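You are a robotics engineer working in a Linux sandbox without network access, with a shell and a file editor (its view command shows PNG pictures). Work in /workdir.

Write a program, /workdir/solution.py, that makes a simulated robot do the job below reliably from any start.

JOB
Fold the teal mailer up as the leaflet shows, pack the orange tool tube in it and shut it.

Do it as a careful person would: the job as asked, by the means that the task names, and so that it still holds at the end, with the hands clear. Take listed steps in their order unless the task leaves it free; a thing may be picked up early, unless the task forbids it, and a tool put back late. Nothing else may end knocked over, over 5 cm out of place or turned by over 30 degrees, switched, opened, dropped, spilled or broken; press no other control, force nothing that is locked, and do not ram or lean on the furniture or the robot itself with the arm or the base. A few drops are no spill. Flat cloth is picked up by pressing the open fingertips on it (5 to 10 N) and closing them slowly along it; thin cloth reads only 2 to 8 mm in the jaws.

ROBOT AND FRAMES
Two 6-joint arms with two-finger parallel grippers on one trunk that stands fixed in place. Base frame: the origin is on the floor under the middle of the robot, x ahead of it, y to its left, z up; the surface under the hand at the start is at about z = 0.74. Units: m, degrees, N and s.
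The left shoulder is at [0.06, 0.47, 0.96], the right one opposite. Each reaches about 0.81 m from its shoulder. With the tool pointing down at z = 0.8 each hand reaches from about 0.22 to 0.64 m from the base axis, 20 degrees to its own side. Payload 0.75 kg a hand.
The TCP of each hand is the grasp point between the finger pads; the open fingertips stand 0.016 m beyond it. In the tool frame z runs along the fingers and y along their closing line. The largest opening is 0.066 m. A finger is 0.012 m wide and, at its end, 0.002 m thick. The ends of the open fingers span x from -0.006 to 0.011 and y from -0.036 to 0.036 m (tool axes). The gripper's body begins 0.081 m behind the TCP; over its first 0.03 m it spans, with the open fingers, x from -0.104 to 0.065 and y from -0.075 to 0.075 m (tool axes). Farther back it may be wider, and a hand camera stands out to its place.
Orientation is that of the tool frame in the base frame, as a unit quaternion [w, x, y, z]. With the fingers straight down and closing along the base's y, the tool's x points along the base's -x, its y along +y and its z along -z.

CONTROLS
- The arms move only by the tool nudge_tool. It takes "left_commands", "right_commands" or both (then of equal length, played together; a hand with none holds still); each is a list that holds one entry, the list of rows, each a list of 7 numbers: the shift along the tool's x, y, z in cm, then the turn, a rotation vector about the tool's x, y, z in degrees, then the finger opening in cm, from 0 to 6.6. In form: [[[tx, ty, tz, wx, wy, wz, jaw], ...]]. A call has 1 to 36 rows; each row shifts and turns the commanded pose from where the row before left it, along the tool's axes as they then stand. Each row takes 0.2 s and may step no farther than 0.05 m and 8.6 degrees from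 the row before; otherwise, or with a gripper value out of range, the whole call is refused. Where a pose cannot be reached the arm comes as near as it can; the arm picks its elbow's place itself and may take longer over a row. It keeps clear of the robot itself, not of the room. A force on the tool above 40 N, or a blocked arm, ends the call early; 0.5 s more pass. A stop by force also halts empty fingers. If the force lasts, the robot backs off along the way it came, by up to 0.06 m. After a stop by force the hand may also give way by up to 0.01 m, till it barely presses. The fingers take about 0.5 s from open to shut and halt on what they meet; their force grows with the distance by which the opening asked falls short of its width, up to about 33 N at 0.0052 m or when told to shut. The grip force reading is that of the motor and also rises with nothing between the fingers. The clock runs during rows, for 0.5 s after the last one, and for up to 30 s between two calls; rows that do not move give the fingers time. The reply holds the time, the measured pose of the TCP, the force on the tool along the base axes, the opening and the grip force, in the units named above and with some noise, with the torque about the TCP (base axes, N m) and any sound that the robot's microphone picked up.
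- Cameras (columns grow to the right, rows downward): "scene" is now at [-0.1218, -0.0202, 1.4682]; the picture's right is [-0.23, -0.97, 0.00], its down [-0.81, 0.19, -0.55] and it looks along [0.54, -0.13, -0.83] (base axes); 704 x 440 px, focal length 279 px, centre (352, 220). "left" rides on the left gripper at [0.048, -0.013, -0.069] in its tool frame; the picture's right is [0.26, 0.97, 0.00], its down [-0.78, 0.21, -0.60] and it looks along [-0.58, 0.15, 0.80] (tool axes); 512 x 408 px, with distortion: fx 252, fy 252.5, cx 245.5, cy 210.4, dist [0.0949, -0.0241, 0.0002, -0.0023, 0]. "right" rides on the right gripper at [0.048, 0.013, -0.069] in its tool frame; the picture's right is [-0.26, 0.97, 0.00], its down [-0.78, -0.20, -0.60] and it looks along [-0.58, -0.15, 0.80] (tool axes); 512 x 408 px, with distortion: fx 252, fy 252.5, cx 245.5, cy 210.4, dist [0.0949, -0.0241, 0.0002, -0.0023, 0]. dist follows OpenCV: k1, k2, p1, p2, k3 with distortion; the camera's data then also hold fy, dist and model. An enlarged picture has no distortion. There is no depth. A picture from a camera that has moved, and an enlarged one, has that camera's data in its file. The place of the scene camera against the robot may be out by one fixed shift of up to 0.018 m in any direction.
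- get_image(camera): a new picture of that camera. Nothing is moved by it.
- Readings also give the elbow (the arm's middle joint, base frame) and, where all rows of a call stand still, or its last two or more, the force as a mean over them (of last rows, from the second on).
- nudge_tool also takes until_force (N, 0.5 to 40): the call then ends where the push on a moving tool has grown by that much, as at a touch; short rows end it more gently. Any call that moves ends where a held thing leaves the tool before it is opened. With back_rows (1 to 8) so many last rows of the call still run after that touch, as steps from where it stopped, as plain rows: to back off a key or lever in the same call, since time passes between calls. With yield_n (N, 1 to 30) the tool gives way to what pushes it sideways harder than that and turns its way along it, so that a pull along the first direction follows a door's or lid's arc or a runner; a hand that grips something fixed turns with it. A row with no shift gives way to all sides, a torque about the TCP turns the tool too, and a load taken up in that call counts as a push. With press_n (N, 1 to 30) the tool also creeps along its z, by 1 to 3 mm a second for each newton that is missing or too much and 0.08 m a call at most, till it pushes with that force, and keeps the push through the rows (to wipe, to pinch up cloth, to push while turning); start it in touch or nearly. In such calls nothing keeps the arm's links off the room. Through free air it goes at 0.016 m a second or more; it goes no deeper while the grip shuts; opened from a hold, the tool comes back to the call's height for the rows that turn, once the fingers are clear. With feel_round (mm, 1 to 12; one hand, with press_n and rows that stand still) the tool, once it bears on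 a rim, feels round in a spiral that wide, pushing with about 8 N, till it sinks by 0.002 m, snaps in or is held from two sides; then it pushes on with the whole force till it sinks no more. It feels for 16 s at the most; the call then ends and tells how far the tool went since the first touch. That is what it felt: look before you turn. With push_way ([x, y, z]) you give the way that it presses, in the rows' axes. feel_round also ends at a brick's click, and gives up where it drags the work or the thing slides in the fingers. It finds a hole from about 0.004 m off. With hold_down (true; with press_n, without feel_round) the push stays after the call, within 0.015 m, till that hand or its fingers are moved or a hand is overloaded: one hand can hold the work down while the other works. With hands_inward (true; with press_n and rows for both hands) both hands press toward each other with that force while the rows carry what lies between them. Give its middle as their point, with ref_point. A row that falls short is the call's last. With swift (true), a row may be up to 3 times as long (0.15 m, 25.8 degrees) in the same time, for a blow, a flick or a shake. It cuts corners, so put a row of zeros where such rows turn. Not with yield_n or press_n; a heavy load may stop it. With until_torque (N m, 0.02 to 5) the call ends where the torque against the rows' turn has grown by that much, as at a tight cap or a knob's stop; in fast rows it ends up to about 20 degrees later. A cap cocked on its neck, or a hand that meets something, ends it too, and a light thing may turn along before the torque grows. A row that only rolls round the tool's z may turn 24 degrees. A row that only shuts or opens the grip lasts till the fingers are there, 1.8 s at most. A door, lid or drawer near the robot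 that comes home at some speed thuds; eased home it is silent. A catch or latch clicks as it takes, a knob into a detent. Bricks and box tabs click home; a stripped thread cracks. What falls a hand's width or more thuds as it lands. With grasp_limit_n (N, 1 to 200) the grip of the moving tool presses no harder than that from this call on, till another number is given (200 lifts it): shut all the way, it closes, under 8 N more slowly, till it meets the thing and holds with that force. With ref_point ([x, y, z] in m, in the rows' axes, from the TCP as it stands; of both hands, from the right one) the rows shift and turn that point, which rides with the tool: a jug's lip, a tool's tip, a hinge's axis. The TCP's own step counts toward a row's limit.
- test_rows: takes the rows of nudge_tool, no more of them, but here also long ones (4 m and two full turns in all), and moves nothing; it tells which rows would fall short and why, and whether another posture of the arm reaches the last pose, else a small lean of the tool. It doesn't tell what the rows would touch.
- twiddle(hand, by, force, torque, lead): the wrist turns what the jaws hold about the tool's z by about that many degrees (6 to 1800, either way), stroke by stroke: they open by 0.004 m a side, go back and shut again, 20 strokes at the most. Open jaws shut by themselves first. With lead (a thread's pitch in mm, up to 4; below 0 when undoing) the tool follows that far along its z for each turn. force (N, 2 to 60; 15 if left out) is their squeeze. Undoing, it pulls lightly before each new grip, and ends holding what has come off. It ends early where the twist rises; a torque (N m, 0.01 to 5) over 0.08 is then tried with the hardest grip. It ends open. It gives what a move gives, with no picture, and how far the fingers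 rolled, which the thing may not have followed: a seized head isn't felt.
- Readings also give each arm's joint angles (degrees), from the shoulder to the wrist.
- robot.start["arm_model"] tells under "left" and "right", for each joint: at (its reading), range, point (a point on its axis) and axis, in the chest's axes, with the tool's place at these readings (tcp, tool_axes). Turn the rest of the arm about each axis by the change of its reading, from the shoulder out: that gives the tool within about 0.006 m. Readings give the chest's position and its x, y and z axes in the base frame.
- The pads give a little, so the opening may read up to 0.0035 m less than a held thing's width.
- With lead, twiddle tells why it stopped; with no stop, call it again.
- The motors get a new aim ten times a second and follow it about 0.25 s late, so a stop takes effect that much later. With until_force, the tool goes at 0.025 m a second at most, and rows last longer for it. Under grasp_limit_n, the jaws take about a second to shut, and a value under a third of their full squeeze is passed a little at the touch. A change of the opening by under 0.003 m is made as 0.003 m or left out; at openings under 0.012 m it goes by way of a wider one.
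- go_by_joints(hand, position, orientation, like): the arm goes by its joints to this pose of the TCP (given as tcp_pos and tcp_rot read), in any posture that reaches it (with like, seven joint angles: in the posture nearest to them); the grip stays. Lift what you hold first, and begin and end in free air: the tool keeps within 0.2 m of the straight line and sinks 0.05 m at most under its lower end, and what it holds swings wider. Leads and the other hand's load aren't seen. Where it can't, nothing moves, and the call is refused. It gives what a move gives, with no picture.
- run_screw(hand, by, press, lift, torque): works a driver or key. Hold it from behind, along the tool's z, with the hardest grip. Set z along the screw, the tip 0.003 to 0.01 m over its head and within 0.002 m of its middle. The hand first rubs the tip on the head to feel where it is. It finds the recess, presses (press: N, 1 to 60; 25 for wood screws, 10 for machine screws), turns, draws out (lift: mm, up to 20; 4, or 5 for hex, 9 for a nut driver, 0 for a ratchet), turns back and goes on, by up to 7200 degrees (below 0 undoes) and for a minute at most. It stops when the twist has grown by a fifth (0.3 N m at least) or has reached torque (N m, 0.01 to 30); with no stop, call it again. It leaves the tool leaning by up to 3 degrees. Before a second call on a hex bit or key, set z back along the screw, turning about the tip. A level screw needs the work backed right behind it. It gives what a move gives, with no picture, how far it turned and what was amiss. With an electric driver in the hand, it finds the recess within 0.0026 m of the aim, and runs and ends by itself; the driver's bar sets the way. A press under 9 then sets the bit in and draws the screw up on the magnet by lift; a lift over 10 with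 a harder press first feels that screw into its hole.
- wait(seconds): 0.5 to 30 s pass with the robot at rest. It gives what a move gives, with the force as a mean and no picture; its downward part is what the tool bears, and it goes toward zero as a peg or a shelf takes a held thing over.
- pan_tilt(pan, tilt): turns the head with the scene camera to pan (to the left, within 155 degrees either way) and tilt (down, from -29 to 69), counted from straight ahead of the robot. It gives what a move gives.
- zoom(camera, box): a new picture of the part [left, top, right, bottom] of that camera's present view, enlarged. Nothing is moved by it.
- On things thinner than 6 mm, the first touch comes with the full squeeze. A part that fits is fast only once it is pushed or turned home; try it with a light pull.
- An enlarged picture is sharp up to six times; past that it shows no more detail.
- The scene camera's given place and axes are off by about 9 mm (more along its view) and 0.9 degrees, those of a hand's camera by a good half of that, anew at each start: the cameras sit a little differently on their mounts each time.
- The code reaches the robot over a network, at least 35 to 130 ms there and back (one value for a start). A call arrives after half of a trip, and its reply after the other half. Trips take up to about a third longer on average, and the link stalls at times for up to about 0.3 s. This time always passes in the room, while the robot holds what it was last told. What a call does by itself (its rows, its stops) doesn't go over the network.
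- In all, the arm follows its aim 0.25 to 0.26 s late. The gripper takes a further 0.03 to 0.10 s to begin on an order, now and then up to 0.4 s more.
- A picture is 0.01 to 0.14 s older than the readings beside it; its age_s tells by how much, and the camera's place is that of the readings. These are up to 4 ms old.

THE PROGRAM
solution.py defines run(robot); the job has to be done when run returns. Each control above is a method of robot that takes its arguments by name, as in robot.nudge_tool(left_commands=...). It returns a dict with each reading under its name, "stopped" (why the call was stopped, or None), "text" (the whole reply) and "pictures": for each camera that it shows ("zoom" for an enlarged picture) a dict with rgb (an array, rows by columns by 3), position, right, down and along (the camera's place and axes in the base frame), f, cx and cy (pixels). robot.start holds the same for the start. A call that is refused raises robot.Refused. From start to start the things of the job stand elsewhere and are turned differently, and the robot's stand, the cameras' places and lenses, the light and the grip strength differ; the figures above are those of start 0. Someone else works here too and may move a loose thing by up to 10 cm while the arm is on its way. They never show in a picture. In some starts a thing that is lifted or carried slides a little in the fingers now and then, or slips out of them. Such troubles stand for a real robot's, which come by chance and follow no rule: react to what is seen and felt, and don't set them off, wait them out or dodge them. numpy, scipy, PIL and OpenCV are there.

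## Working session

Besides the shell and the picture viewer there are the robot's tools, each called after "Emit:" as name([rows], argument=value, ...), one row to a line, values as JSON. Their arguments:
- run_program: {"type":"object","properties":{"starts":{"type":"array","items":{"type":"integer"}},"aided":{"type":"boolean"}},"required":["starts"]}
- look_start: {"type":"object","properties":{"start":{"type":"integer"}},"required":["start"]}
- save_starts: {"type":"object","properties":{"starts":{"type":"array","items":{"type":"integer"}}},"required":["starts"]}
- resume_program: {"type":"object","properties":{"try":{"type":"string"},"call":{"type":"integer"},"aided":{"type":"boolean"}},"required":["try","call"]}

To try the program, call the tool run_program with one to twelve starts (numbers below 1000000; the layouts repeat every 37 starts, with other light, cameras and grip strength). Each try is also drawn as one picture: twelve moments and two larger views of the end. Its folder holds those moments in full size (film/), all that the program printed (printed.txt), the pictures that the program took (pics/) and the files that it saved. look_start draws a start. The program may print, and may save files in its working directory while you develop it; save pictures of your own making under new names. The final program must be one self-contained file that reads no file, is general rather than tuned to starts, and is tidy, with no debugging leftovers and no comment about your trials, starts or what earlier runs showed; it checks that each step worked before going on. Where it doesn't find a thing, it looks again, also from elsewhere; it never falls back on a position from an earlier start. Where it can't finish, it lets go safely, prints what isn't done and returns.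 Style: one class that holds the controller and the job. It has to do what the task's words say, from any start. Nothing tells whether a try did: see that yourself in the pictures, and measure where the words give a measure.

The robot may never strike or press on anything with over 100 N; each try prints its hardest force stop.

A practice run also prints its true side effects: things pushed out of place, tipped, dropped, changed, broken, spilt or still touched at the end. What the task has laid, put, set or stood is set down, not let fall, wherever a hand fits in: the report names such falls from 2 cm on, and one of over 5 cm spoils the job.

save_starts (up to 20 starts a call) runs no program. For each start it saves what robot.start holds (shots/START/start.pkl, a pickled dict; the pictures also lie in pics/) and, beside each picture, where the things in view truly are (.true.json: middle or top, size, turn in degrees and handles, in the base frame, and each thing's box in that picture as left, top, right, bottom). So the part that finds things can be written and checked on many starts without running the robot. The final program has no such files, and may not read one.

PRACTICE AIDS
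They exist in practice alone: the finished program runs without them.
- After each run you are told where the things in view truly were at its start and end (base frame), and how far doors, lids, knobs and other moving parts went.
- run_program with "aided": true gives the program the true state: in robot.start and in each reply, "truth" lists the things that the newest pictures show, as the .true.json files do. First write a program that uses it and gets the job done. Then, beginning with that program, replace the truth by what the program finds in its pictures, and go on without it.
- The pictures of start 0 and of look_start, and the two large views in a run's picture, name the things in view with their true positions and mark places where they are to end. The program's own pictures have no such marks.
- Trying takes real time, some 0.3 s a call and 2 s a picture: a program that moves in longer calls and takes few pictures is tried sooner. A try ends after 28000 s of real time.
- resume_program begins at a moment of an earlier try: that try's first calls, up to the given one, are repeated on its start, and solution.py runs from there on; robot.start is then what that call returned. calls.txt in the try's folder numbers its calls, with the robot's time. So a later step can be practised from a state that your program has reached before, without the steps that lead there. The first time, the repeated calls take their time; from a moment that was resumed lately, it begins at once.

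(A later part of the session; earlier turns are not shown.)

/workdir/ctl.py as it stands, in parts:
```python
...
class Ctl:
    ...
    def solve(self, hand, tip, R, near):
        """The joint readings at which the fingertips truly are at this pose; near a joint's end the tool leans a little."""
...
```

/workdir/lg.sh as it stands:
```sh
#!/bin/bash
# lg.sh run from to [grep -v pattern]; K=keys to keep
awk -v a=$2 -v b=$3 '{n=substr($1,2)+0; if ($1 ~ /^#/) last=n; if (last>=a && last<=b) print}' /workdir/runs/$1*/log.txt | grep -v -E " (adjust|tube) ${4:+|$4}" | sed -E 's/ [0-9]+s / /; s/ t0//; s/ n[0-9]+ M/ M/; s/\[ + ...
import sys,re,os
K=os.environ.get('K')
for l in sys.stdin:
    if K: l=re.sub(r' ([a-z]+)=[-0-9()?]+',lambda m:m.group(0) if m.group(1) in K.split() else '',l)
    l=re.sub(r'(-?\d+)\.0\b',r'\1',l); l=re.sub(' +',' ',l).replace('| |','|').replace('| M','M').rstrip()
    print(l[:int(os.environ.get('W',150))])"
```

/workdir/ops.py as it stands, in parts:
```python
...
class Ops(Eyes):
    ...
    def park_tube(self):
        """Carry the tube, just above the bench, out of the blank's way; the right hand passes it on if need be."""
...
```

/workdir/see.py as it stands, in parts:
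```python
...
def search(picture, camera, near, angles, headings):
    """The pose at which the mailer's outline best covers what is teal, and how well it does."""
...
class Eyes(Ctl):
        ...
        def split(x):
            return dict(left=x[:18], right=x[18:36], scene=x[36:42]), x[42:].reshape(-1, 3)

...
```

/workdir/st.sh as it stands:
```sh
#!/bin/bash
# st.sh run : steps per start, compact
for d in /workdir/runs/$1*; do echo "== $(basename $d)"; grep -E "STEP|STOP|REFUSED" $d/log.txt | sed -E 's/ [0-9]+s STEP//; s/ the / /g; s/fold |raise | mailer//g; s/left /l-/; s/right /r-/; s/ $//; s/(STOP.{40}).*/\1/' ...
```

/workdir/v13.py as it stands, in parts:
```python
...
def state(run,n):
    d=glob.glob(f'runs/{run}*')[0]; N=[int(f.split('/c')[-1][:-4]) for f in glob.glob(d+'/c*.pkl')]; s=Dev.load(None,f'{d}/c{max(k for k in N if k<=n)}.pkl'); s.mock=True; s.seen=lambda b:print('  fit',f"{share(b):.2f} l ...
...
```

Emit:
run_program(starts=[5,10,8,11], aided=true)

```text
start 5: the program ran to its end; ended at 1149 s after 724 calls; force stops 0; side effects: none; picture: runs/066_start5/film.png
truly, at the start (base frame, m): teal mailer middle [0.279, -0.017, 0.742], turned -78.0 degrees; orange tool tube middle [0.539, 0.054, 0.756], turned -9.0 degrees; teal mailer inside top [0.283, -0.016, 0.743], turned -78.0 degrees; teal mailer left back ear middle [0.335, 0.112, 0.742], turned to -0.0 degrees (shut 90.0, open 0.0); teal mailer left wall top middle [0.247, 0.129, 0.742], turned to -0.0 degrees (shut 90.0, open 0.0); teal mailer left outer wall middle [0.254, 0.1, 0.742], turned to -0.0 degrees (shut 90.0, open 0.0); teal mailer left inner wall middle [0.241, 0.158, 0.742], turned to 0.0 degrees (shut 90.0, open 0.0); teal mailer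 left lid wing middle [0.42, 0.116, 0.742], turned to 0.0 degrees (shut 90.0, open 0.0); teal mailer right outer wall middle [0.304, -0.135, 0.742], turned to -0.0 degrees (shut 90.0, open 0.0); teal mailer right wall top middle [0.31, -0.164, 0.742], turned to -0.0 degrees (shut 90.0, open 0.0); teal mailer right inner wall middle [0.316, -0.192, 0.742], turned to -0.0 degrees (shut 90.0, open 0.0); teal mailer back wall middle [0.36, 0.0, 0.742], turned to 0.0 degrees (shut 90.0, open 0.0); teal mailer right back ear middle [0.383, -0.112, 0.742], turned to -0.0 degrees (shut 90.0, open 0.0); teal mailer right front ear middle [0.223, -0.146, 0.742], turned to -0.0 degrees (shut 90.0, open 0.0); teal mailer lid middle [0.44, 0.017, 0.742], turned to 0.0 degrees (shut 90.0, open 0.0); teal mailer right lid wing middle [0.462, -0.081, 0.742], turned to -0.0 degrees (shut 90.0, open 0.0)
truly, at the end (base frame, m): teal mailer middle [0.379, 0.002, 0.741], turned -90.0 degrees; teal mailer inside top [0.383, 0.002, 0.743], turned -90.0 degrees; teal mailer left wall top middle [0.379, 0.136, 0.78], turned to 53.2 degrees (shut 90.0, open 0.0); teal mailer left inner wall middle [0.379, 0.111, 0.793], turned to 63.0 degrees (shut 90.0, open 0.0); pin block middle [0.428, 0.535, 0.752], turned -90.0 degrees; teal mailer left outer wall middle [0.379, 0.116, 0.759], turned to 40.9 degrees (shut 90.0, open 0.0); leaflet middle [0.743, -0.194, 0.873], turned -92.0 degrees; teal mailer left back ear middle [0.41, 0.093, 0.766], turned to 88.5 degrees (shut 90.0, open 0.0); teal mailer right wall top middle [0.379, -0.088, 0.794], turned to 92.7 degrees (shut 90.0, open 0.0); teal mailer left lid wing middle [0.38, 0.082, 0.773], turned to 98.4 degrees (shut 90.0, open 0.0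); teal mailer left front ear middle [0.346, 0.093, 0.767], turned to 88.6 degrees (shut 90.0, open 0.0); teal mailer right outer wall middle [0.379, -0.091, 0.768], turned to 89.5 degrees (shut 90.0, open 0.0); teal mailer right lid wing middle [0.379, -0.077, 0.773], turned to 98.4 degrees (shut 90.0, open 0.0); teal mailer right inner wall middle [0.379, -0.084, 0.768], turned to 86.5 degrees (shut 90.0, open 0.0); yellow hose plug middle [0.424, -0.489, 0.747], turned 0.0 degrees; teal mailer right front ear middle [0.346, -0.088, 0.767], turned to 89.5 degrees (shut 90.0, open 0.0)
truly, parts that move: teal mailer left back ear turns from 90 (shut) to 0 (open) degrees: -0 at the start, -36.3 to 172 on the way, 88.5 at the end; teal mailer left wall top turns from 90 (shut) to 0 (open) degrees: -0 at the start, -0.2 to 98.1 on the way, 53.2 at the end; teal mailer left outer wall turns from 90 (shut) to 0 (open) degrees: -0 at the start, -0.1 to 90.8 on the way, 40.9 at the end; teal mailer left inner wall turns from 90 (shut) to 0 (open) degrees: 0 at the start, -0.1 to 109.2 on the way, 63 at the end; teal mailer left lid wing turns from 90 (shut) to 0 (open) degrees: 0 at the start, -1.3 to 172 on the way, 98.4 at the end; teal mailer right outer wall turns from 90 (shut) to 0 (open) degrees: -0 at the start, -0.2 to 90.7 on the way, 89.5 at the end; teal mailer right wall top turns from 90 (shut) to 0 (open) degrees: -0 at the start, -0.4 to 97.7 on the way, 92.7 at the end; teal mailer right inner wall turns from 90 (shut) to 0 (open) degrees: -0 at the start, -0.1 to 115.5 on the way, 86.5 at the end
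While trying to fold the left side: the left flap did not come up
While trying to fold the left side: the left flap did not come up
FINISHED 1148.7
{'slide the mailer': 4, 'fold the left side': 3}

start 10: the program ran to its end; ended at 33 s after 31 calls; force stops 0; side effects: none; picture: runs/066_start10/film.png
truly, at the start (base frame, m): teal mailer middle [0.321, -0.136, 0.742], turned -56.0 degrees; orange tool tube middle [0.473, 0.027, 0.756], turned 171.0 degrees; teal mailer inside top [0.324, -0.134, 0.743], turned -56.0 degrees; teal mailer right inner wall middle [0.421, -0.284, 0.742], turned to -0.0 degrees (shut 90.0, open 0.0); teal mailer right wall top middle [0.405, -0.26, 0.742], turned to -0.0 degrees (shut 90.0, open 0.0); teal mailer right outer wall middle [0.388, -0.235, 0.742], turned to -0.0 degrees (shut 90.0, open 0.0); teal mailer right front ear middle [0.317, -0.277, 0.742], turned to -0.0 degrees (shut 90.0, open 0.0); teal mailer right back ear middle [0.453, -0.185, 0.742], turned to -0.0 degrees (shut 90.0, open 0.0); teal mailer left lid wing middle [0.401, 0.041, 0.741], turned to 0.0 degrees (shut 90.0, open 0.0); teal mailer left back ear middle [0.324, 0.005, 0.742], turned to 0.0 degrees (shut 90.0, open 0.0); teal mailer left wall top middle [0.237, -0.012, 0.742], turned to -0.0 degrees (shut 90.0, open 0.0); teal mailer left inner wall middle [0.22, 0.012, 0.742], turned to -0.0 degrees (shut 90.0, open 0.0); teal mailer left outer wall middle [0.253, -0.037, 0.742], turned to 0.0 degrees (shut 90.0, open 0.0); leaflet middle [0.723, -0.257, 0.873], turned -97.0 degrees; teal mailer right lid wing middle [0.515, -0.127, 0.742], turned to 0.0 degrees (shut 90.0, open 0.0); teal mailer lid middle [0.457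, -0.044, 0.741], turned to -0.0 degrees (shut 90.0, open 0.0)
truly, at the end (base frame, m): teal mailer middle [0.321, -0.136, 0.742], turned -56.0 degrees; orange tool tube middle [0.473, 0.027, 0.756], turned 171.0 degrees; teal mailer inside top [0.324, -0.134, 0.743], turned -56.0 degrees; leaflet middle [0.723, -0.257, 0.873], turned -97.0 degrees; pin block middle [0.428, 0.485, 0.752], turned -90.0 degrees; yellow hose plug middle [0.424, -0.539, 0.747], turned 0.0 degrees; blue hose plug middle [0.379, -0.544, 0.747], turned 0.0 degrees; drilled hub middle [0.389, 0.588, 0.754], turned -110.0 degrees
truly, parts that move: teal mailer right inner wall turns from 90 (shut) to 0 (open) degrees: -0 at the start, -0 to -0 on the way, -0 at the end; teal mailer right wall top turns from 90 (shut) to 0 (open) degrees: -0 at the start, -0 to -0 on the way, -0 at the end; teal mailer right outer wall turns from 90 (shut) to 0 (open) degrees: -0 at the start, -0 to -0 on the way, -0 at the end; teal mailer right front ear turns from 90 (shut) to 0 (open) degrees: -0 at the start, -0 to -0 on the way, -0 at the end; teal mailer right back ear turns from 90 (shut) to 0 (open) degrees: -0 at the start, -0 to -0 on the way, -0 at the end; teal mailer left lid wing turns from 90 (shut) to 0 (open) degrees: 0 at the start, 0 to 0 on the way, 0 at the end; teal mailer left back ear turns from 90 (shut) to 0 (open) degrees: 0 at the start, 0 to 0 on the way, 0 at the end; teal mailer left wall top turns from 90 (shut) to 0 (open) degrees: -0 at the start, -0 to -0 on the way, -0 at the end
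While trying to put the tube aside: the left hand cannot reach [0.477 0.029 0.811]
While trying to put the tube aside: the left hand cannot reach [0.477 0.029 0.811]
While trying to put the tube aside: the left hand cannot reach [0.477 0.029 0.811]
While trying to put the tube aside: the left hand cannot reach [0.477 0.029 0.811]
While trying to put the tube aside: the left hand cannot reach [0.477 0.029 0.811]
FAILED could not put the tube aside
{'put the tube aside': 6}

start 8: the program ran to its end; ended at 1131 s after 739 calls; force stops 0; side effects: none; picture: runs/066_start8/film.png
truly, at the start (base frame, m): teal mailer middle [0.317, -0.044, 0.741], turned -118.0 degrees; orange tool tube middle [0.542, 0.089, 0.753], turned -12.0 degrees; teal mailer inside top [0.32, -0.046, 0.743], turned -118.0 degrees; teal mailer left front ear middle [0.298, 0.095, 0.741], turned to -0.0 degrees (shut 90.0, open 0.0); teal mailer left inner wall middle [0.4, 0.115, 0.741], turned to 0.0 degrees (shut 90.0, open 0.0); teal mailer left wall top middle [0.386, 0.089, 0.741], turned to 0.0 degrees (shut 90.0, open 0.0); teal mailer left outer wall middle [0.372, 0.062, 0.741], turned to -0.0 degrees (shut 90.0, open 0.0); teal mailer front wall middle [0.244, -0.006, 0.741], turned to 0.0 degrees (shut 90.0, open 0.0); teal mailer left back ear middle [0.442, 0.02, 0.741], turned to 0.0 degrees (shut 90.0, open 0.0); teal mailer right back ear middle [0.336, -0.184, 0.741], turned to 0.0 degrees (shut 90.0, open 0.0); teal mailer right outer wall middle [0.261, -0.15, 0.741], turned to -0.0 degrees (shut 90.0, open 0.0); teal mailer right wall top middle [0.247, -0.177, 0.741], turned to 0.0 degrees (shut 90.0, open 0.0); teal mailer right inner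 wall middle [0.234, -0.203, 0.741], turned to 0.0 degrees (shut 90.0, open 0.0); teal mailer back wall middle [0.39, -0.083, 0.741], turned to -0.0 degrees (shut 90.0, open 0.0); teal mailer right lid wing middle [0.417, -0.211, 0.741], turned to 0.0 degrees (shut 90.0, open 0.0); teal mailer lid middle [0.463, -0.12, 0.741], turned to -0.0 degrees (shut 90.0, open 0.0)
truly, at the end (base frame, m): teal mailer middle [0.388, 0.024, 0.741], turned -91.0 degrees; teal mailer inside top [0.392, 0.024, 0.743], turned -91.0 degrees; teal mailer left wall top middle [0.389, 0.114, 0.794], turned to 92.1 degrees (shut 90.0, open 0.0); teal mailer left back ear middle [0.42, 0.113, 0.766], turned to 89.5 degrees (shut 90.0, open 0.0); teal mailer left outer wall middle [0.389, 0.117, 0.768], turned to 89.5 degrees (shut 90.0, open 0.0); teal mailer left inner wall middle [0.389, 0.11, 0.768], turned to 87.1 degrees (shut 90.0, open 0.0); teal mailer left lid wing middle [0.389, 0.103, 0.773], turned to 98.4 degrees (shut 90.0, open 0.0); teal mailer left front ear middle [0.357, 0.114, 0.767], turned to 89.5 degrees (shut 90.0, open 0.0); teal mailer right wall top middle [0.386, -0.066, 0.794], turned to 92.7 degrees (shut 90.0, open 0.0); yellow hose plug middle [0.424, -0.439, 0.747], turned 0.0 degrees; teal mailer right back ear middle [0.417, -0.067, 0.766], turned to 89.5 degrees (shut 90.0, open 0.0); blue hose plug middle [0.379, -0.444, 0.747], turned 0.0 degrees; teal mailer right outer wall middle [0.386, -0.07, 0.768], turned to 89.5 degrees (shut 90.0, open 0.0); teal mailer lid middle [0.388, 0.024, 0.792], turned to 91.3 degrees (shut 90.0, open 0.0); teal mailer right inner wall middle [0.386, -0.063, 0.768], turned to 86.6 degrees (shut 90.0, open 0.0);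 teal mailer right lid wing middle [0.386, -0.055, 0.773], turned to 98.4 degrees (shut 90.0, open 0.0)
truly, parts that move: teal mailer left front ear turns from 90 (shut) to 0 (open) degrees: -0 at the start, -36.1 to 172 on the way, 89.5 at the end; teal mailer left inner wall turns from 90 (shut) to 0 (open) degrees: 0 at the start, -0.1 to 106.7 on the way, 87.1 at the end; teal mailer left wall top turns from 90 (shut) to 0 (open) degrees: 0 at the start, -0.3 to 98 on the way, 92.1 at the end; teal mailer left outer wall turns from 90 (shut) to 0 (open) degrees: -0 at the start, -0.1 to 90.6 on the way, 89.5 at the end; teal mailer front wall turns from 90 (shut) to 0 (open) degrees: 0 at the start, 0 to 150.4 on the way, 89.4 at the end; teal mailer left back ear turns from 90 (shut) to 0 (open) degrees: 0 at the start, -39.7 to 172 on the way, 89.5 at the end; teal mailer right back ear turns from 90 (shut) to 0 (open) degrees: 0 at the start, -39.7 to 172 on the way, 89.5 at the end; teal mailer right outer wall turns from 90 (shut) to 0 (open) degrees: -0 at the start, -0.4 to 90.5 on the way, 89.5 at the end
While trying to raise the back wall: the back wall is not in the jaws
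While trying to fold the left side: the left flap did not come up
FINISHED 1131.3
{'slide the mailer': 4, 'raise the back wall': 2, 'fold the left side': 2}

start 11: the program ran to its end; ended at 958 s after 651 calls; force stops 0; side effects: none; picture: runs/066_start11/film.png
truly, at the start (base frame, m): teal mailer middle [0.333, -0.007, 0.741], turned -76.0 degrees; orange tool tube middle [0.479, 0.183, 0.753], turned 11.0 degrees; teal mailer inside top [0.337, -0.006, 0.743], turned -76.0 degrees; teal mailer right outer wall middle [0.363, -0.123, 0.741], turned to -0.0 degrees (shut 90.0, open 0.0); teal mailer right wall top middle [0.371, -0.152, 0.741], turned to 0.0 degrees (shut 90.0, open 0.0); teal mailer right front ear middle [0.283, -0.138, 0.741], turned to -0.0 degrees (shut 90.0, open 0.0); teal mailer right inner wall middle [0.378, -0.181, 0.741], turned to 0.0 degrees (shut 90.0, open 0.0); teal mailer right back ear middle [0.441, -0.098, 0.741], turned to 0.0 degrees (shut 90.0, open 0.0); teal mailer front wall middle [0.253, -0.027, 0.741], turned to 0.0 degrees (shut 90.0, open 0.0); teal mailer left inner wall middle [0.289, 0.167, 0.741], turned to 0.0 degrees (shut 90.0, open 0.0); teal mailer back wall middle [0.414, 0.014, 0.741], turned to -0.0 degrees (shut 90.0, open 0.0); teal mailer left wall top middle [0.296, 0.138, 0.741], turned to 0.0 degrees (shut 90.0, open 0.0); teal mailer left back ear middle [0.384, 0.124, 0.741], turned to 0.0 degrees (shut 90.0, open 0.0); teal mailer left outer wall middle [0.304, 0.109, 0.741], turned to -0.0 degrees (shut 90.0, open 0.0); teal mailer right lid wing middle [0.519, -0.064, 0.741], turned to 0.0 degrees (shut 90.0, open 0.0); teal mailer left lid wing middle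 [0.469, 0.132, 0.741], turned to 0.0 degrees (shut 90.0, open 0.0)
truly, at the end (base frame, m): teal mailer middle [0.395, -0.002, 0.741], turned -88.0 degrees; teal mailer inside top [0.399, -0.001, 0.743], turned -88.0 degrees; teal mailer left wall top middle [0.392, 0.089, 0.794], turned to 93.0 degrees (shut 90.0, open 0.0); yellow hose plug middle [0.425, -0.389, 0.747], turned 0.0 degrees; teal mailer right wall top middle [0.399, -0.092, 0.794], turned to 93.5 degrees (shut 90.0, open 0.0); teal mailer left back ear middle [0.424, 0.09, 0.766], turned to 89.5 degrees (shut 90.0, open 0.0); teal mailer left outer wall middle [0.392, 0.092, 0.768], turned to 89.5 degrees (shut 90.0, open 0.0); blue hose plug middle [0.38, -0.394, 0.747], turned 0.0 degrees; teal mailer left inner wall middle [0.392, 0.085, 0.768], turned to 86.2 degrees (shut 90.0, open 0.0); teal mailer left lid wing middle [0.393, 0.078, 0.773], turned to 98.3 degrees (shut 90.0, open 0.0); teal mailer right back ear middle [0.43, -0.091, 0.766], turned to 89.5 degrees (shut 90.0, open 0.0); teal mailer right outer wall middle [0.399, -0.095, 0.768], turned to 89.5 degrees (shut 90.0, open 0.0); red hose plug middle [0.335, -0.369, 0.747], turned 0.0 degrees; teal mailer left front ear middle [0.36, 0.087, 0.767], turned to 89.5 degrees (shut 90.0, open 0.0); teal mailer right lid wing middle [0.399, -0.081, 0.773], turned to 98.3 degrees (shut 90.0, open 0.0); teal mailer right inner wall middle [0.399, -0.088, 0.768], turned to 85.8 degrees (shut 90.0, open 0.0)
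truly, parts that move: teal mailer right outer wall turns from 90 (shut) to 0 (open) degrees: -0 at the start, -0.1 to 90.5 on the way, 89.5 at the end; teal mailer right wall top turns from 90 (shut) to 0 (open) degrees: 0 at the start, -0.3 to 99.2 on the way, 93.5 at the end; teal mailer right front ear turns from 90 (shut) to 0 (open) degrees: -0 at the start, -35.6 to 172 on the way, 89.5 at the end; teal mailer right inner wall turns from 90 (shut) to 0 (open) degrees: 0 at the start, -1.5 to 112.6 on the way, 85.8 at the end; teal mailer right back ear turns from 90 (shut) to 0 (open) degrees: 0 at the start, -31.4 to 172 on the way, 89.5 at the end; teal mailer front wall turns from 90 (shut) to 0 (open) degrees: 0 at the start, 0 to 150.3 on the way, 89.4 at the end; teal mailer left inner wall turns from 90 (shut) to 0 (open) degrees: 0 at the start, -0.2 to 109 on the way, 86.2 at the end; teal mailer back wall turns from 90 (shut) to 0 (open) degrees: -0 at the start, -0 to 149 on the way, 90.9 at the end
FINISHED 958.2
{'slide the mailer': 3}
```

```bash
cd /workdir && ./st.sh 066_start5; a=$(grep "STEP fold the left side" runs/066_start5/log.txt | head -1 | cut -d' ' -f1 | tr -d '#'); b=$(grep "STEP.*right side" runs/066_start5/log.txt | head -1 | cut -d' ' -f1 | tr -d '#'); K="bw fw lo lt li" W=120 ./lg.sh 066_start5 $a $b; K="lo lt li" W=90 ./lg.sh 066_start5 $b 900 | awk '{k=""; for(i=1;i<=NF;i++) if($i ~ /^l[oti]=/) k=k" "$i; if($2!="look" && k!="" && k!=p){print $1,$2,k; p=k}}'
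```

```text
== 066_start5
#21 put tube aside;#36 slide;#52 measure arms;#89 back wall;#163 slide;#179 front wall;#251 slide;#267 l-back ear;#295 ease front wall for l-front ear;#314 l-front ear;#342 r-back ear;#370 r-front ear;#398 bring back wall upr-for l-side;#417 l-side;#440 l-side;#463 l-side;#515 slide;#531 r-side;#588 l-wing;#618 r-wing;#648 pack tube;#669 shut lid;
#417 STEP fold the left side
#420 look 395 3 4 sh0.83 M[-5 -1 0] 0 | fw=85 bw=89
#424 look 396 4 4 sh0.82 M[-5 -1 0] 0 | fw=85 bw=89
#429 pry 1 -5.9 | bw=89 fw=86 M[-5 -7 0] 0 lerr[1 -4 1]
#431 pried | bw=89 fw=86 li=15 lt=26 M[-4 -11 0] 0 rerr[1 -4 1]
#434 look 398 -7 4 sh0.82 M[-5 0 0] -0 | fw=85 bw=88 lt=7
#439 look 398 -6 4 sh0.82 M[-5 -1 0] -0 | fw=85? bw=88? lt=8? li=5(1)
#440 STEP fold the left side
#443 look 398 -6 4 sh0.83 M[-5 -1 -1] -0 | fw=85 bw=88 lt=8? li=5?
#447 look 399 -5 4 sh0.81 M[-5 -1 0] -0 | fw=85 bw=88 lt=8? li=5?
#452 pry 0.9 -5.1 | bw=88 fw=86 lt=8 M[-5 -4 0] -0 lerr[1 -4 2]
#454 pried | bw=88 fw=86 li=11 lo=13 lt=22 M[-4 -6 0] -0 rerr[1 -4 1]
#457 look 400 -10 4 sh0.82 M[-6 0 0] 0 | fw=85 bw=88 lt=8
#462 look 400 -10 4 sh0.83 M[-5 -1 0] 0 | fw=85? bw=87? lt=8?
#463 STEP fold the left side
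#466 look 400 -10 4 sh0.83 M[-5 0 -1] 0 | fw=85 bw=88 lt=8? li=4?
#470 look 402 -8 4 sh0.81 M[-5 0 0] 0 | fw=85 bw=87 lt=8? li=4?
#475 pry 1.1 -5.3 | bw=88 fw=86 lt=9 M[-5 -3 0] 0 lerr[0 -4 2]
#477 pried | bw=87 fw=86 li=11 lo=14 lt=22 M[-5 -5 0] 0 rerr[0 -4 1]
#480 look 403 -13 4 sh0.83 M[-6 0 0] 0 | fw=85 bw=87 lt=11(8)
#483 under -8 137.6 12.3 | bw=87 fw=86 li=3 lo=20 lt=10 M[-6 0 0] 0 lerr[2 2 -2] rerr[0 -4 1]
#485 up -9.6 101.8 42.5 | bw=87 fw=86 li=3 lo=85 lt=10 M[-6 0 0] 0 rerr[0 -4 1]
#487 free | bw=87 fw=86 li=3 lo=42 lt=10 M[-6 0 0] 0 rerr[0 -4 1]
#489 roll 58 28 -27.2 126.2 95.9 rerr[0 -4 1]
#491 roll 74 48 -27.7 84.7 95.9 | bw=87 fw=86 li=5 lo=90 lt=14 M[-6 0 0] 0 rerr[0 -4 1]
#493 roll 85 75 -26.8 52.2 79.6 | bw=87 fw=85 li=13 lo=91 lt=52 M[-6 0 0] 0 lerr[-1 -3 2] rerr[0 -4 1]
#495 roll 87 110 -26.3 47.7 50.5 | bw=87 fw=85 li=13 lo=91 lt=89 M[-6 -1 0] 0 rerr[0 -4 1]
#497 roll 87 140 -25.3 56.5 33.3 | bw=87 fw=86 li=36 lo=91 lt=94 M[-5 -3 0] 0 lerr[1 -3 5] rerr[1 -5 1]
#500 roll 88 158 -25.2 66.5 23.5 | bw=87 fw=86 li=56 lo=90 lt=98 M[-4 -5 0] 1 lerr[1 -3 4] rerr[1 -5 1]
#502 pinch -26 88.7 24.1 9.9 | bw=87 fw=86 li=108 lo=90 lt=70 M[-5 -4 0] 1 lerr[0 -1 4] rerr[0 -4 1]
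#504 shear -29.8 91.5 6.6 10.6 | bw=87 fw=86 li=109 lo=90 lt=70 M[-7 0 0] 0 lerr[-4 2 -8]
#507 open | bw=87 fw=86 li=109 lo=90 lt=70 M[-7 0 0] 0
#509 seated -15.6 88.3 58.5 | bw=86 fw=86 li=108 lo=90 lt=70 M[-7 0 0] 0
#514 look 403 -13 4 sh0.86 M[-6 -1 -1] -0 | fw=85? bw=86? lo=90 lt=91(70) li=92(108)
#515 STEP slide the mailer
#519 look 403 -13 4 sh0.85 M[-6 -1 -1] -0 | fw=85? bw=87? lo=90 lt=92(70) li=87(108)
#524 look 391 -4 1 sh0.86 M[-5 -1 0] 0 | fw=85 bw=86? lo=90 lt=92(70) li=87(108)
#526 look 386 -1 0 sh0.85 M[-5 -1 1] -0 | fw=85 bw=86? lo=89 lt=92(70) li=87(108)
#530 look 386 -0 0 sh0.86 M[-5 -2 0] -0 | fw=85? bw=86? lo=89? lt=92(70) li=87?
#531 STEP fold the right side
#543 pry  li=108 lo=90 lt=70
#551 under  li=107 lo=90 lt=70
#595 lid  li=106 lo=90 lt=70
#606 wing  li=105 lo=90 lt=70
#608 pinched  li=64 lo=52 lt=54
#625 lid  li=64
#654 took  li=64 lo=43 lt=54
#664 down  li=64 lo=43
#682 grip  li=64
#699 shut  li=63
```

```bash
cd /workdir && cat > sides.py <<'E'
import glob,re,sys
for f in sorted(glob.glob('runs/0[6-9]*/log.txt')):
    if f[5:8]<sys.argv[1]: continue
    out=None
    for l in list(open(f))+['#0 0s STEP end']:
        w=l.split()
        if 'STEP' in l:
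            if out: print(f[5:8]+'/'+f.split('start')[1].split('/')[0],*out)
            m=re.search(r'STEP fold the (left|right) side',l); out=[m[1][0]] if m else None; h=m and m[1][0]; lk=0
        elif out and len(w)>2:
            g=lambda k:(lambda m:(m[2] or m[1]) if m else '0')(re.search(rf' {h}{k}=(-?\d+)(?:\((-?\d+)\))?',l))
            e=lambda k:(lambda m:m[1] if m else '0')(re.search(rf' {h}{k}=(-?\d+)',l))
            A='/'.join(map(g,'oti')); B='/'.join(map(g,'ti'))
            if w[2]=='pry': out.append(f'pry {float(w[4]):.0f}')
            if w[2]=='pried': out.append(A); lk=1
            if w[2]=='look' and lk: out.append('->'+A+' est '+'/'.join(map(e,'oti'))); lk=0
            if w[2] in('pinch','lean'): out.append(f'|{w[2][0]} w{float(w[6]):.1f} {B}')
            if w[2]=='shear': out.append(f'|sh z{float(w[5]):.0f} w{float(w[6]):.1f} {B}')
            if w[2]=='open': out.append(f'|o {B}')
            if w[2]=='seated': out.append(f'|s z{float(w[5]):.1f} {B}')
            if 'click' in l: out.append('c'*l.count('click'))
E
python3 sides.py 060
```

```text
060/1 l pry -3 0/31/17 ->0/10/3 est 0/8/7 |p w10.6 70/107 |sh z16 w11.2 70/107 |o 76/103 |s z57.9 95/86 cc
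060/1 r pry -4 0/33/17 ->0/10/3 est 0/10/7 |p w11.2 70/105 |sh z13 w10.9 70/108 |o 79/100 |s z58.8 94/87 cc
060/2 l pry -4 0/16/33 ->0/2/12 est 0/7/12 |p w16.9 84/81 |p w15.1 78/90 |p w8.6 75/105 |sh z13 w9.7 82/98 cc |o 81/98 |s z57.4 93/88
060/2 r pry -2 0/34/17 ->0/11/3 est 0/11/7 |p w19.1 93/69 |p w18.4 90/73 |p w9.7 70/108 |sh z14 w10.4 70/109 |o 70/109 |s z58.3 70/109
060/2 r |p w8.6 73/107 |sh z9 w9.7 82/99 cc |o 82/97 |s z57.4 95/86
060/6 l
060/6 l pry -6 0/28/16 ->0/9/2 est 0/9/6 |p w19.8 91/71 |p w11.1 70/105 |sh z11 w12.0 70/107 |o 77/102 |s z56.1 94/86 cc
060/6 r pry -4 0/28/19 ->0/8/4 est 0/8/7 |p w19.2 92/71 |p w17.7 86/78 |p w9.6 70/109 |sh z11 w9.6 82/98 cc |o 83/96 |s z56.2 95/86
060/9 l
060/9 l pry -3 0/34/15 ->0/12/1 est 0/8/7 |p w18.2 87/77 |p w15.9 80/88 |p w12.0 71/103 |sh z18 w12.5 71/104 |o 70/104 |s z56.9 56/63
060/9 l |p w8.8 69/111 |sh z13 w9.6 81/99 cc |o 82/97 |s z58.0 89/92
060/9 r pry -3 0/31/16 ->0/10/2 est 0/10/5 |p w19.2 89/74 |p w15.1 77/92 |p w13.8 74/98 |sh z20 w13.8 73/99 |o 56/57 |s z58.5 54/67
060/9 r |p w9.1 70/110 |sh z12 w9.6 80/100 cc |o 82/97 |s z58.1 95/86
063/12 l pry -4 0/34/16 ->0/11/1 est 0/11/13 |p w20.2 94/67 |p w18.6 88/75 |p w17.0 83/83 |sh z21 w17.2 82/86 |o 58/49 |s z58.5 56/65
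063/12 l
063/13 l pry -3 0/34/16 ->0/12/1 est 0/9/6 |p w10.9 70/106 |sh z8 w10.9 70/108 |o 74/105 |s z57.6 95/86 cc
063/13 r pry -3 0/36/16 ->0/12/2 est 0/12/6 |p w18.2 87/77 |p w17.6 85/80 |p w16.6 82/85 |sh z22 w17.0 81/86 |o 57/48 |s z58.8 59/62
063/13 r |p w9.9 70/108 |sh z8 w9.9 82/98 cc |o 83/96 |s z56.6 95/86
063/4 l pry -3 0/32/16 ->0/11/1 est 0/4/8 |p w11.8 71/103 |p w10.6 70/107 |sh z14 w11.2 70/107 |o 75/104 |s z56.7 92/88 cc
063/4 r pry -4 0/32/16 ->0/10/2 est 0/10/6 |p w20.1 96/65 |p w19.8 94/66 |p w19.3 92/70 |sh z22 w19.3 90/73 |o 62/43 |s z58.4 66/54
063/4 r |p w12.7 73/100 |p w11.5 70/105 |p w10.0 70/109 |sh z12 w9.7 84/96 cc |o 84/95 |s z58.2 95/86
063/7 l pry -3 0/33/15 ->0/11/1 est 0/9/5 |p w8.6 70/110 |sh z8 w9.7 75/105 |o 75/104 |s z57.2 85/94 cc
063/7 r pry -3 0/34/15 ->0/10/1 est 0/10/5 |p w17.6 86/78 |p w9.4 70/109 |sh z7 w9.4 83/97 cc |o 83/96 |s z56.1 95/86
064/12 l pry -2 0/36/15 ->0/13/-2 est 0/10/14 |p w20.8 98/62 |l w16.0 73/98 |p w8.8 72/109 |sh z9 w9.6 82/98 cc |o 82/97 |s z55.7 95/86
064/12 r pry 0 0/38/16 ->0/15/1 est 0/12/7 |p w21.2 97/63 |l w16.4 72/99 |p w9.0 73/107 |sh z10 w9.6 82/98 cc |o 83/96 |s z57.5 95/86
065/0 l pry -2 0/35/16 ->0/12/2 est 0/10/8 |p w8.8 75/105 |sh z6 w9.7 82/99 cc |o 82/97 |s z55.8 94/86
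065/0 r pry -0 16/16/14 ->0/3/0 est 0/5/0 |p w9.0 74/106 |sh z6 w9.5 82/98 cc |o 83/96 |s z55.9 95/86
065/10 l
065/10 l
065/10 l
065/16 l
065/16 l
065/16 l pry -4 0/30/15 ->0/10/1 est 0/10/6 |p w19.7 94/66 |l w15.6 64/106 |p w8.9 71/109 |sh z8 w9.4 83/97 cc |o 83/96 |s z56.2 92/88
065/16 r pry -1 0/36/15 ->0/13/1 est 0/11/6 |p w11.5 71/103 |l w12.0 62/114 |p w8.9 76/104 |sh z9 w9.6 83/98 cc |o 83/96 |s z58.3 94/87
065/5 l pry -3 0/35/15 ->0/12/0 est 0/9/0 |p w12.3 71/103 |l w11.9 63/113 |p w8.8 78/103 |sh z6 w9.5 82/98 cc |o 82/97 |s z57.4 95/86
065/5 r pry 0 0/39/15 ->0/14/1 est 0/11/7 |p w19.2 92/70 |l w15.3 56/114 |p w8.7 73/107 |sh z9 w9.7 82/98 cc |o 82/97 |s z58.6 94/86
066/11 l pry -1 0/36/15 ->0/13/0 est 0/10/5 |p w9.7 70/109 |sh z8 w9.5 81/99 cc |o 82/97 |s z57.6 95/86
066/11 r pry 0 3/34/15 ->0/12/0 est 0/10/0 |p w12.3 72/102 |l w12.3 63/113 |p w8.7 79/102 |sh z7 w9.9 82/99 cc |o 82/97 |s z56.4 95/86
066/5 l pry -6 0/26/15 ->0/7/0 est 0/7/0
066/5 l pry -5 13/22/11 ->0/8/0 est 0/8/0
066/5 l pry -5 14/22/11 ->0/8/0 est 0/11/0 |p w9.9 70/108 |sh z7 w10.6 70/109 |o 70/109 |s z58.5 70/108
066/5 r pry 1 10/28/14 ->0/9/0 est 0/9/0 |p w13.4 74/98 |l w13.0 59/116 |p w8.8 71/109 |sh z7 w9.2 82/98 cc |o 82/97 |s z56.6 94/86
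066/8 l pry -5 0/22/15 ->0/7/0 est 0/7/0
066/8 l pry -4 14/19/12 ->0/7/2 est 0/7/5 |p w8.7 74/107 |sh z8 w9.5 82/99 cc |o 82/97 |s z57.7 94/86
066/8 r pry -2 0/37/16 ->0/12/2 est 0/12/6 |p w12.0 71/102 |l w12.3 70/108 |p w8.7 73/108 |sh z7 w9.5 81/99 cc |o 82/98 |s z58.3 94/86
```

```bash
cd /workdir && cat runs/066_start10/log.txt | head -8 | cut -c1-150; python3 - <<'E'
from v13 import *
s=state('066_start10',22); print(s.tube,s.parking)
def take(h,R):
    print(h,R[:,2].round(2))
    for b in(0,30,60,110):
        try: print(b,np.degrees(s.solve(h,s.tube[0]+0.011*Z-b/1000*R[:,2],R,UPRIGHT)).round())
        except RuntimeError as e: print(b,e)
    raise SystemExit
s.take_tube=take; s.park_tube()
E
K="bw lbe" W=120 ./lg.sh 066_start8 85 125 | grep -v look
```

```text
#18 26s adjust 8.0 8.0 0.2
#18 26s adjust 8.0 8.0 0.2
#18 26s adjust 8.0 8.0 0.2
#19 26s bench 107.0 657.0 100.0 58.7
#20 26s tube 477.0 29.0 172.0 67.0 true 473 27 171 z16 t0
#21 26s tube 477.0 29.0 172.0 66.8 true 473 27 171 z16 t0
#21 26s STEP put the tube aside 
#22 26s look 320 -138 34 sh0.88 n233 M[2 1 0] -0 t0 |
(array([0.477, 0.029, 0.74 ]), array([[-0.9903, -0.1392,  0.    ],
       [ 0.1392, -0.9903,  0.    ],
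       [ 0.    ,  0.    ,  1.    ]])) [0.49  0.347 0.74 ]
left [ 0.  0. -1.]
0 [-47.  62.  45.   0.  67. 143.]
30 the left hand cannot reach [0.477 0.029 0.781]
60 the left hand cannot reach [0.477 0.029 0.811]
110 the left hand cannot reach [0.477 0.029 0.861]
#91 STEP raise the back wall
#103 pry 1.1 -1 M[-3 -3 0] -1 lerr[3 0 2] rerr[-2 -3 1]
#105 pried | lbe=7 M[-3 -4 0] -2 lerr[-5 -7 0] rerr[-2 -4 1]
#112 under 96.9 91 4.3 | lbe=6 M[-3 -2 0] -1 lerr[3 2 2] rerr[-2 -4 1]
#114 up 85.5 87.6 27 | lbe=6 M[-3 -2 0] -1 rerr[-2 -4 1]
#117 in 98.3 76.3 6.7 | lbe=6 M[-3 -2 0] -1 rerr[-2 -4 1]
#124 arc 77.4 75.5 40.1 | lbe=6 M[-3 -2 0] -1 rerr[-2 -4 1]
```

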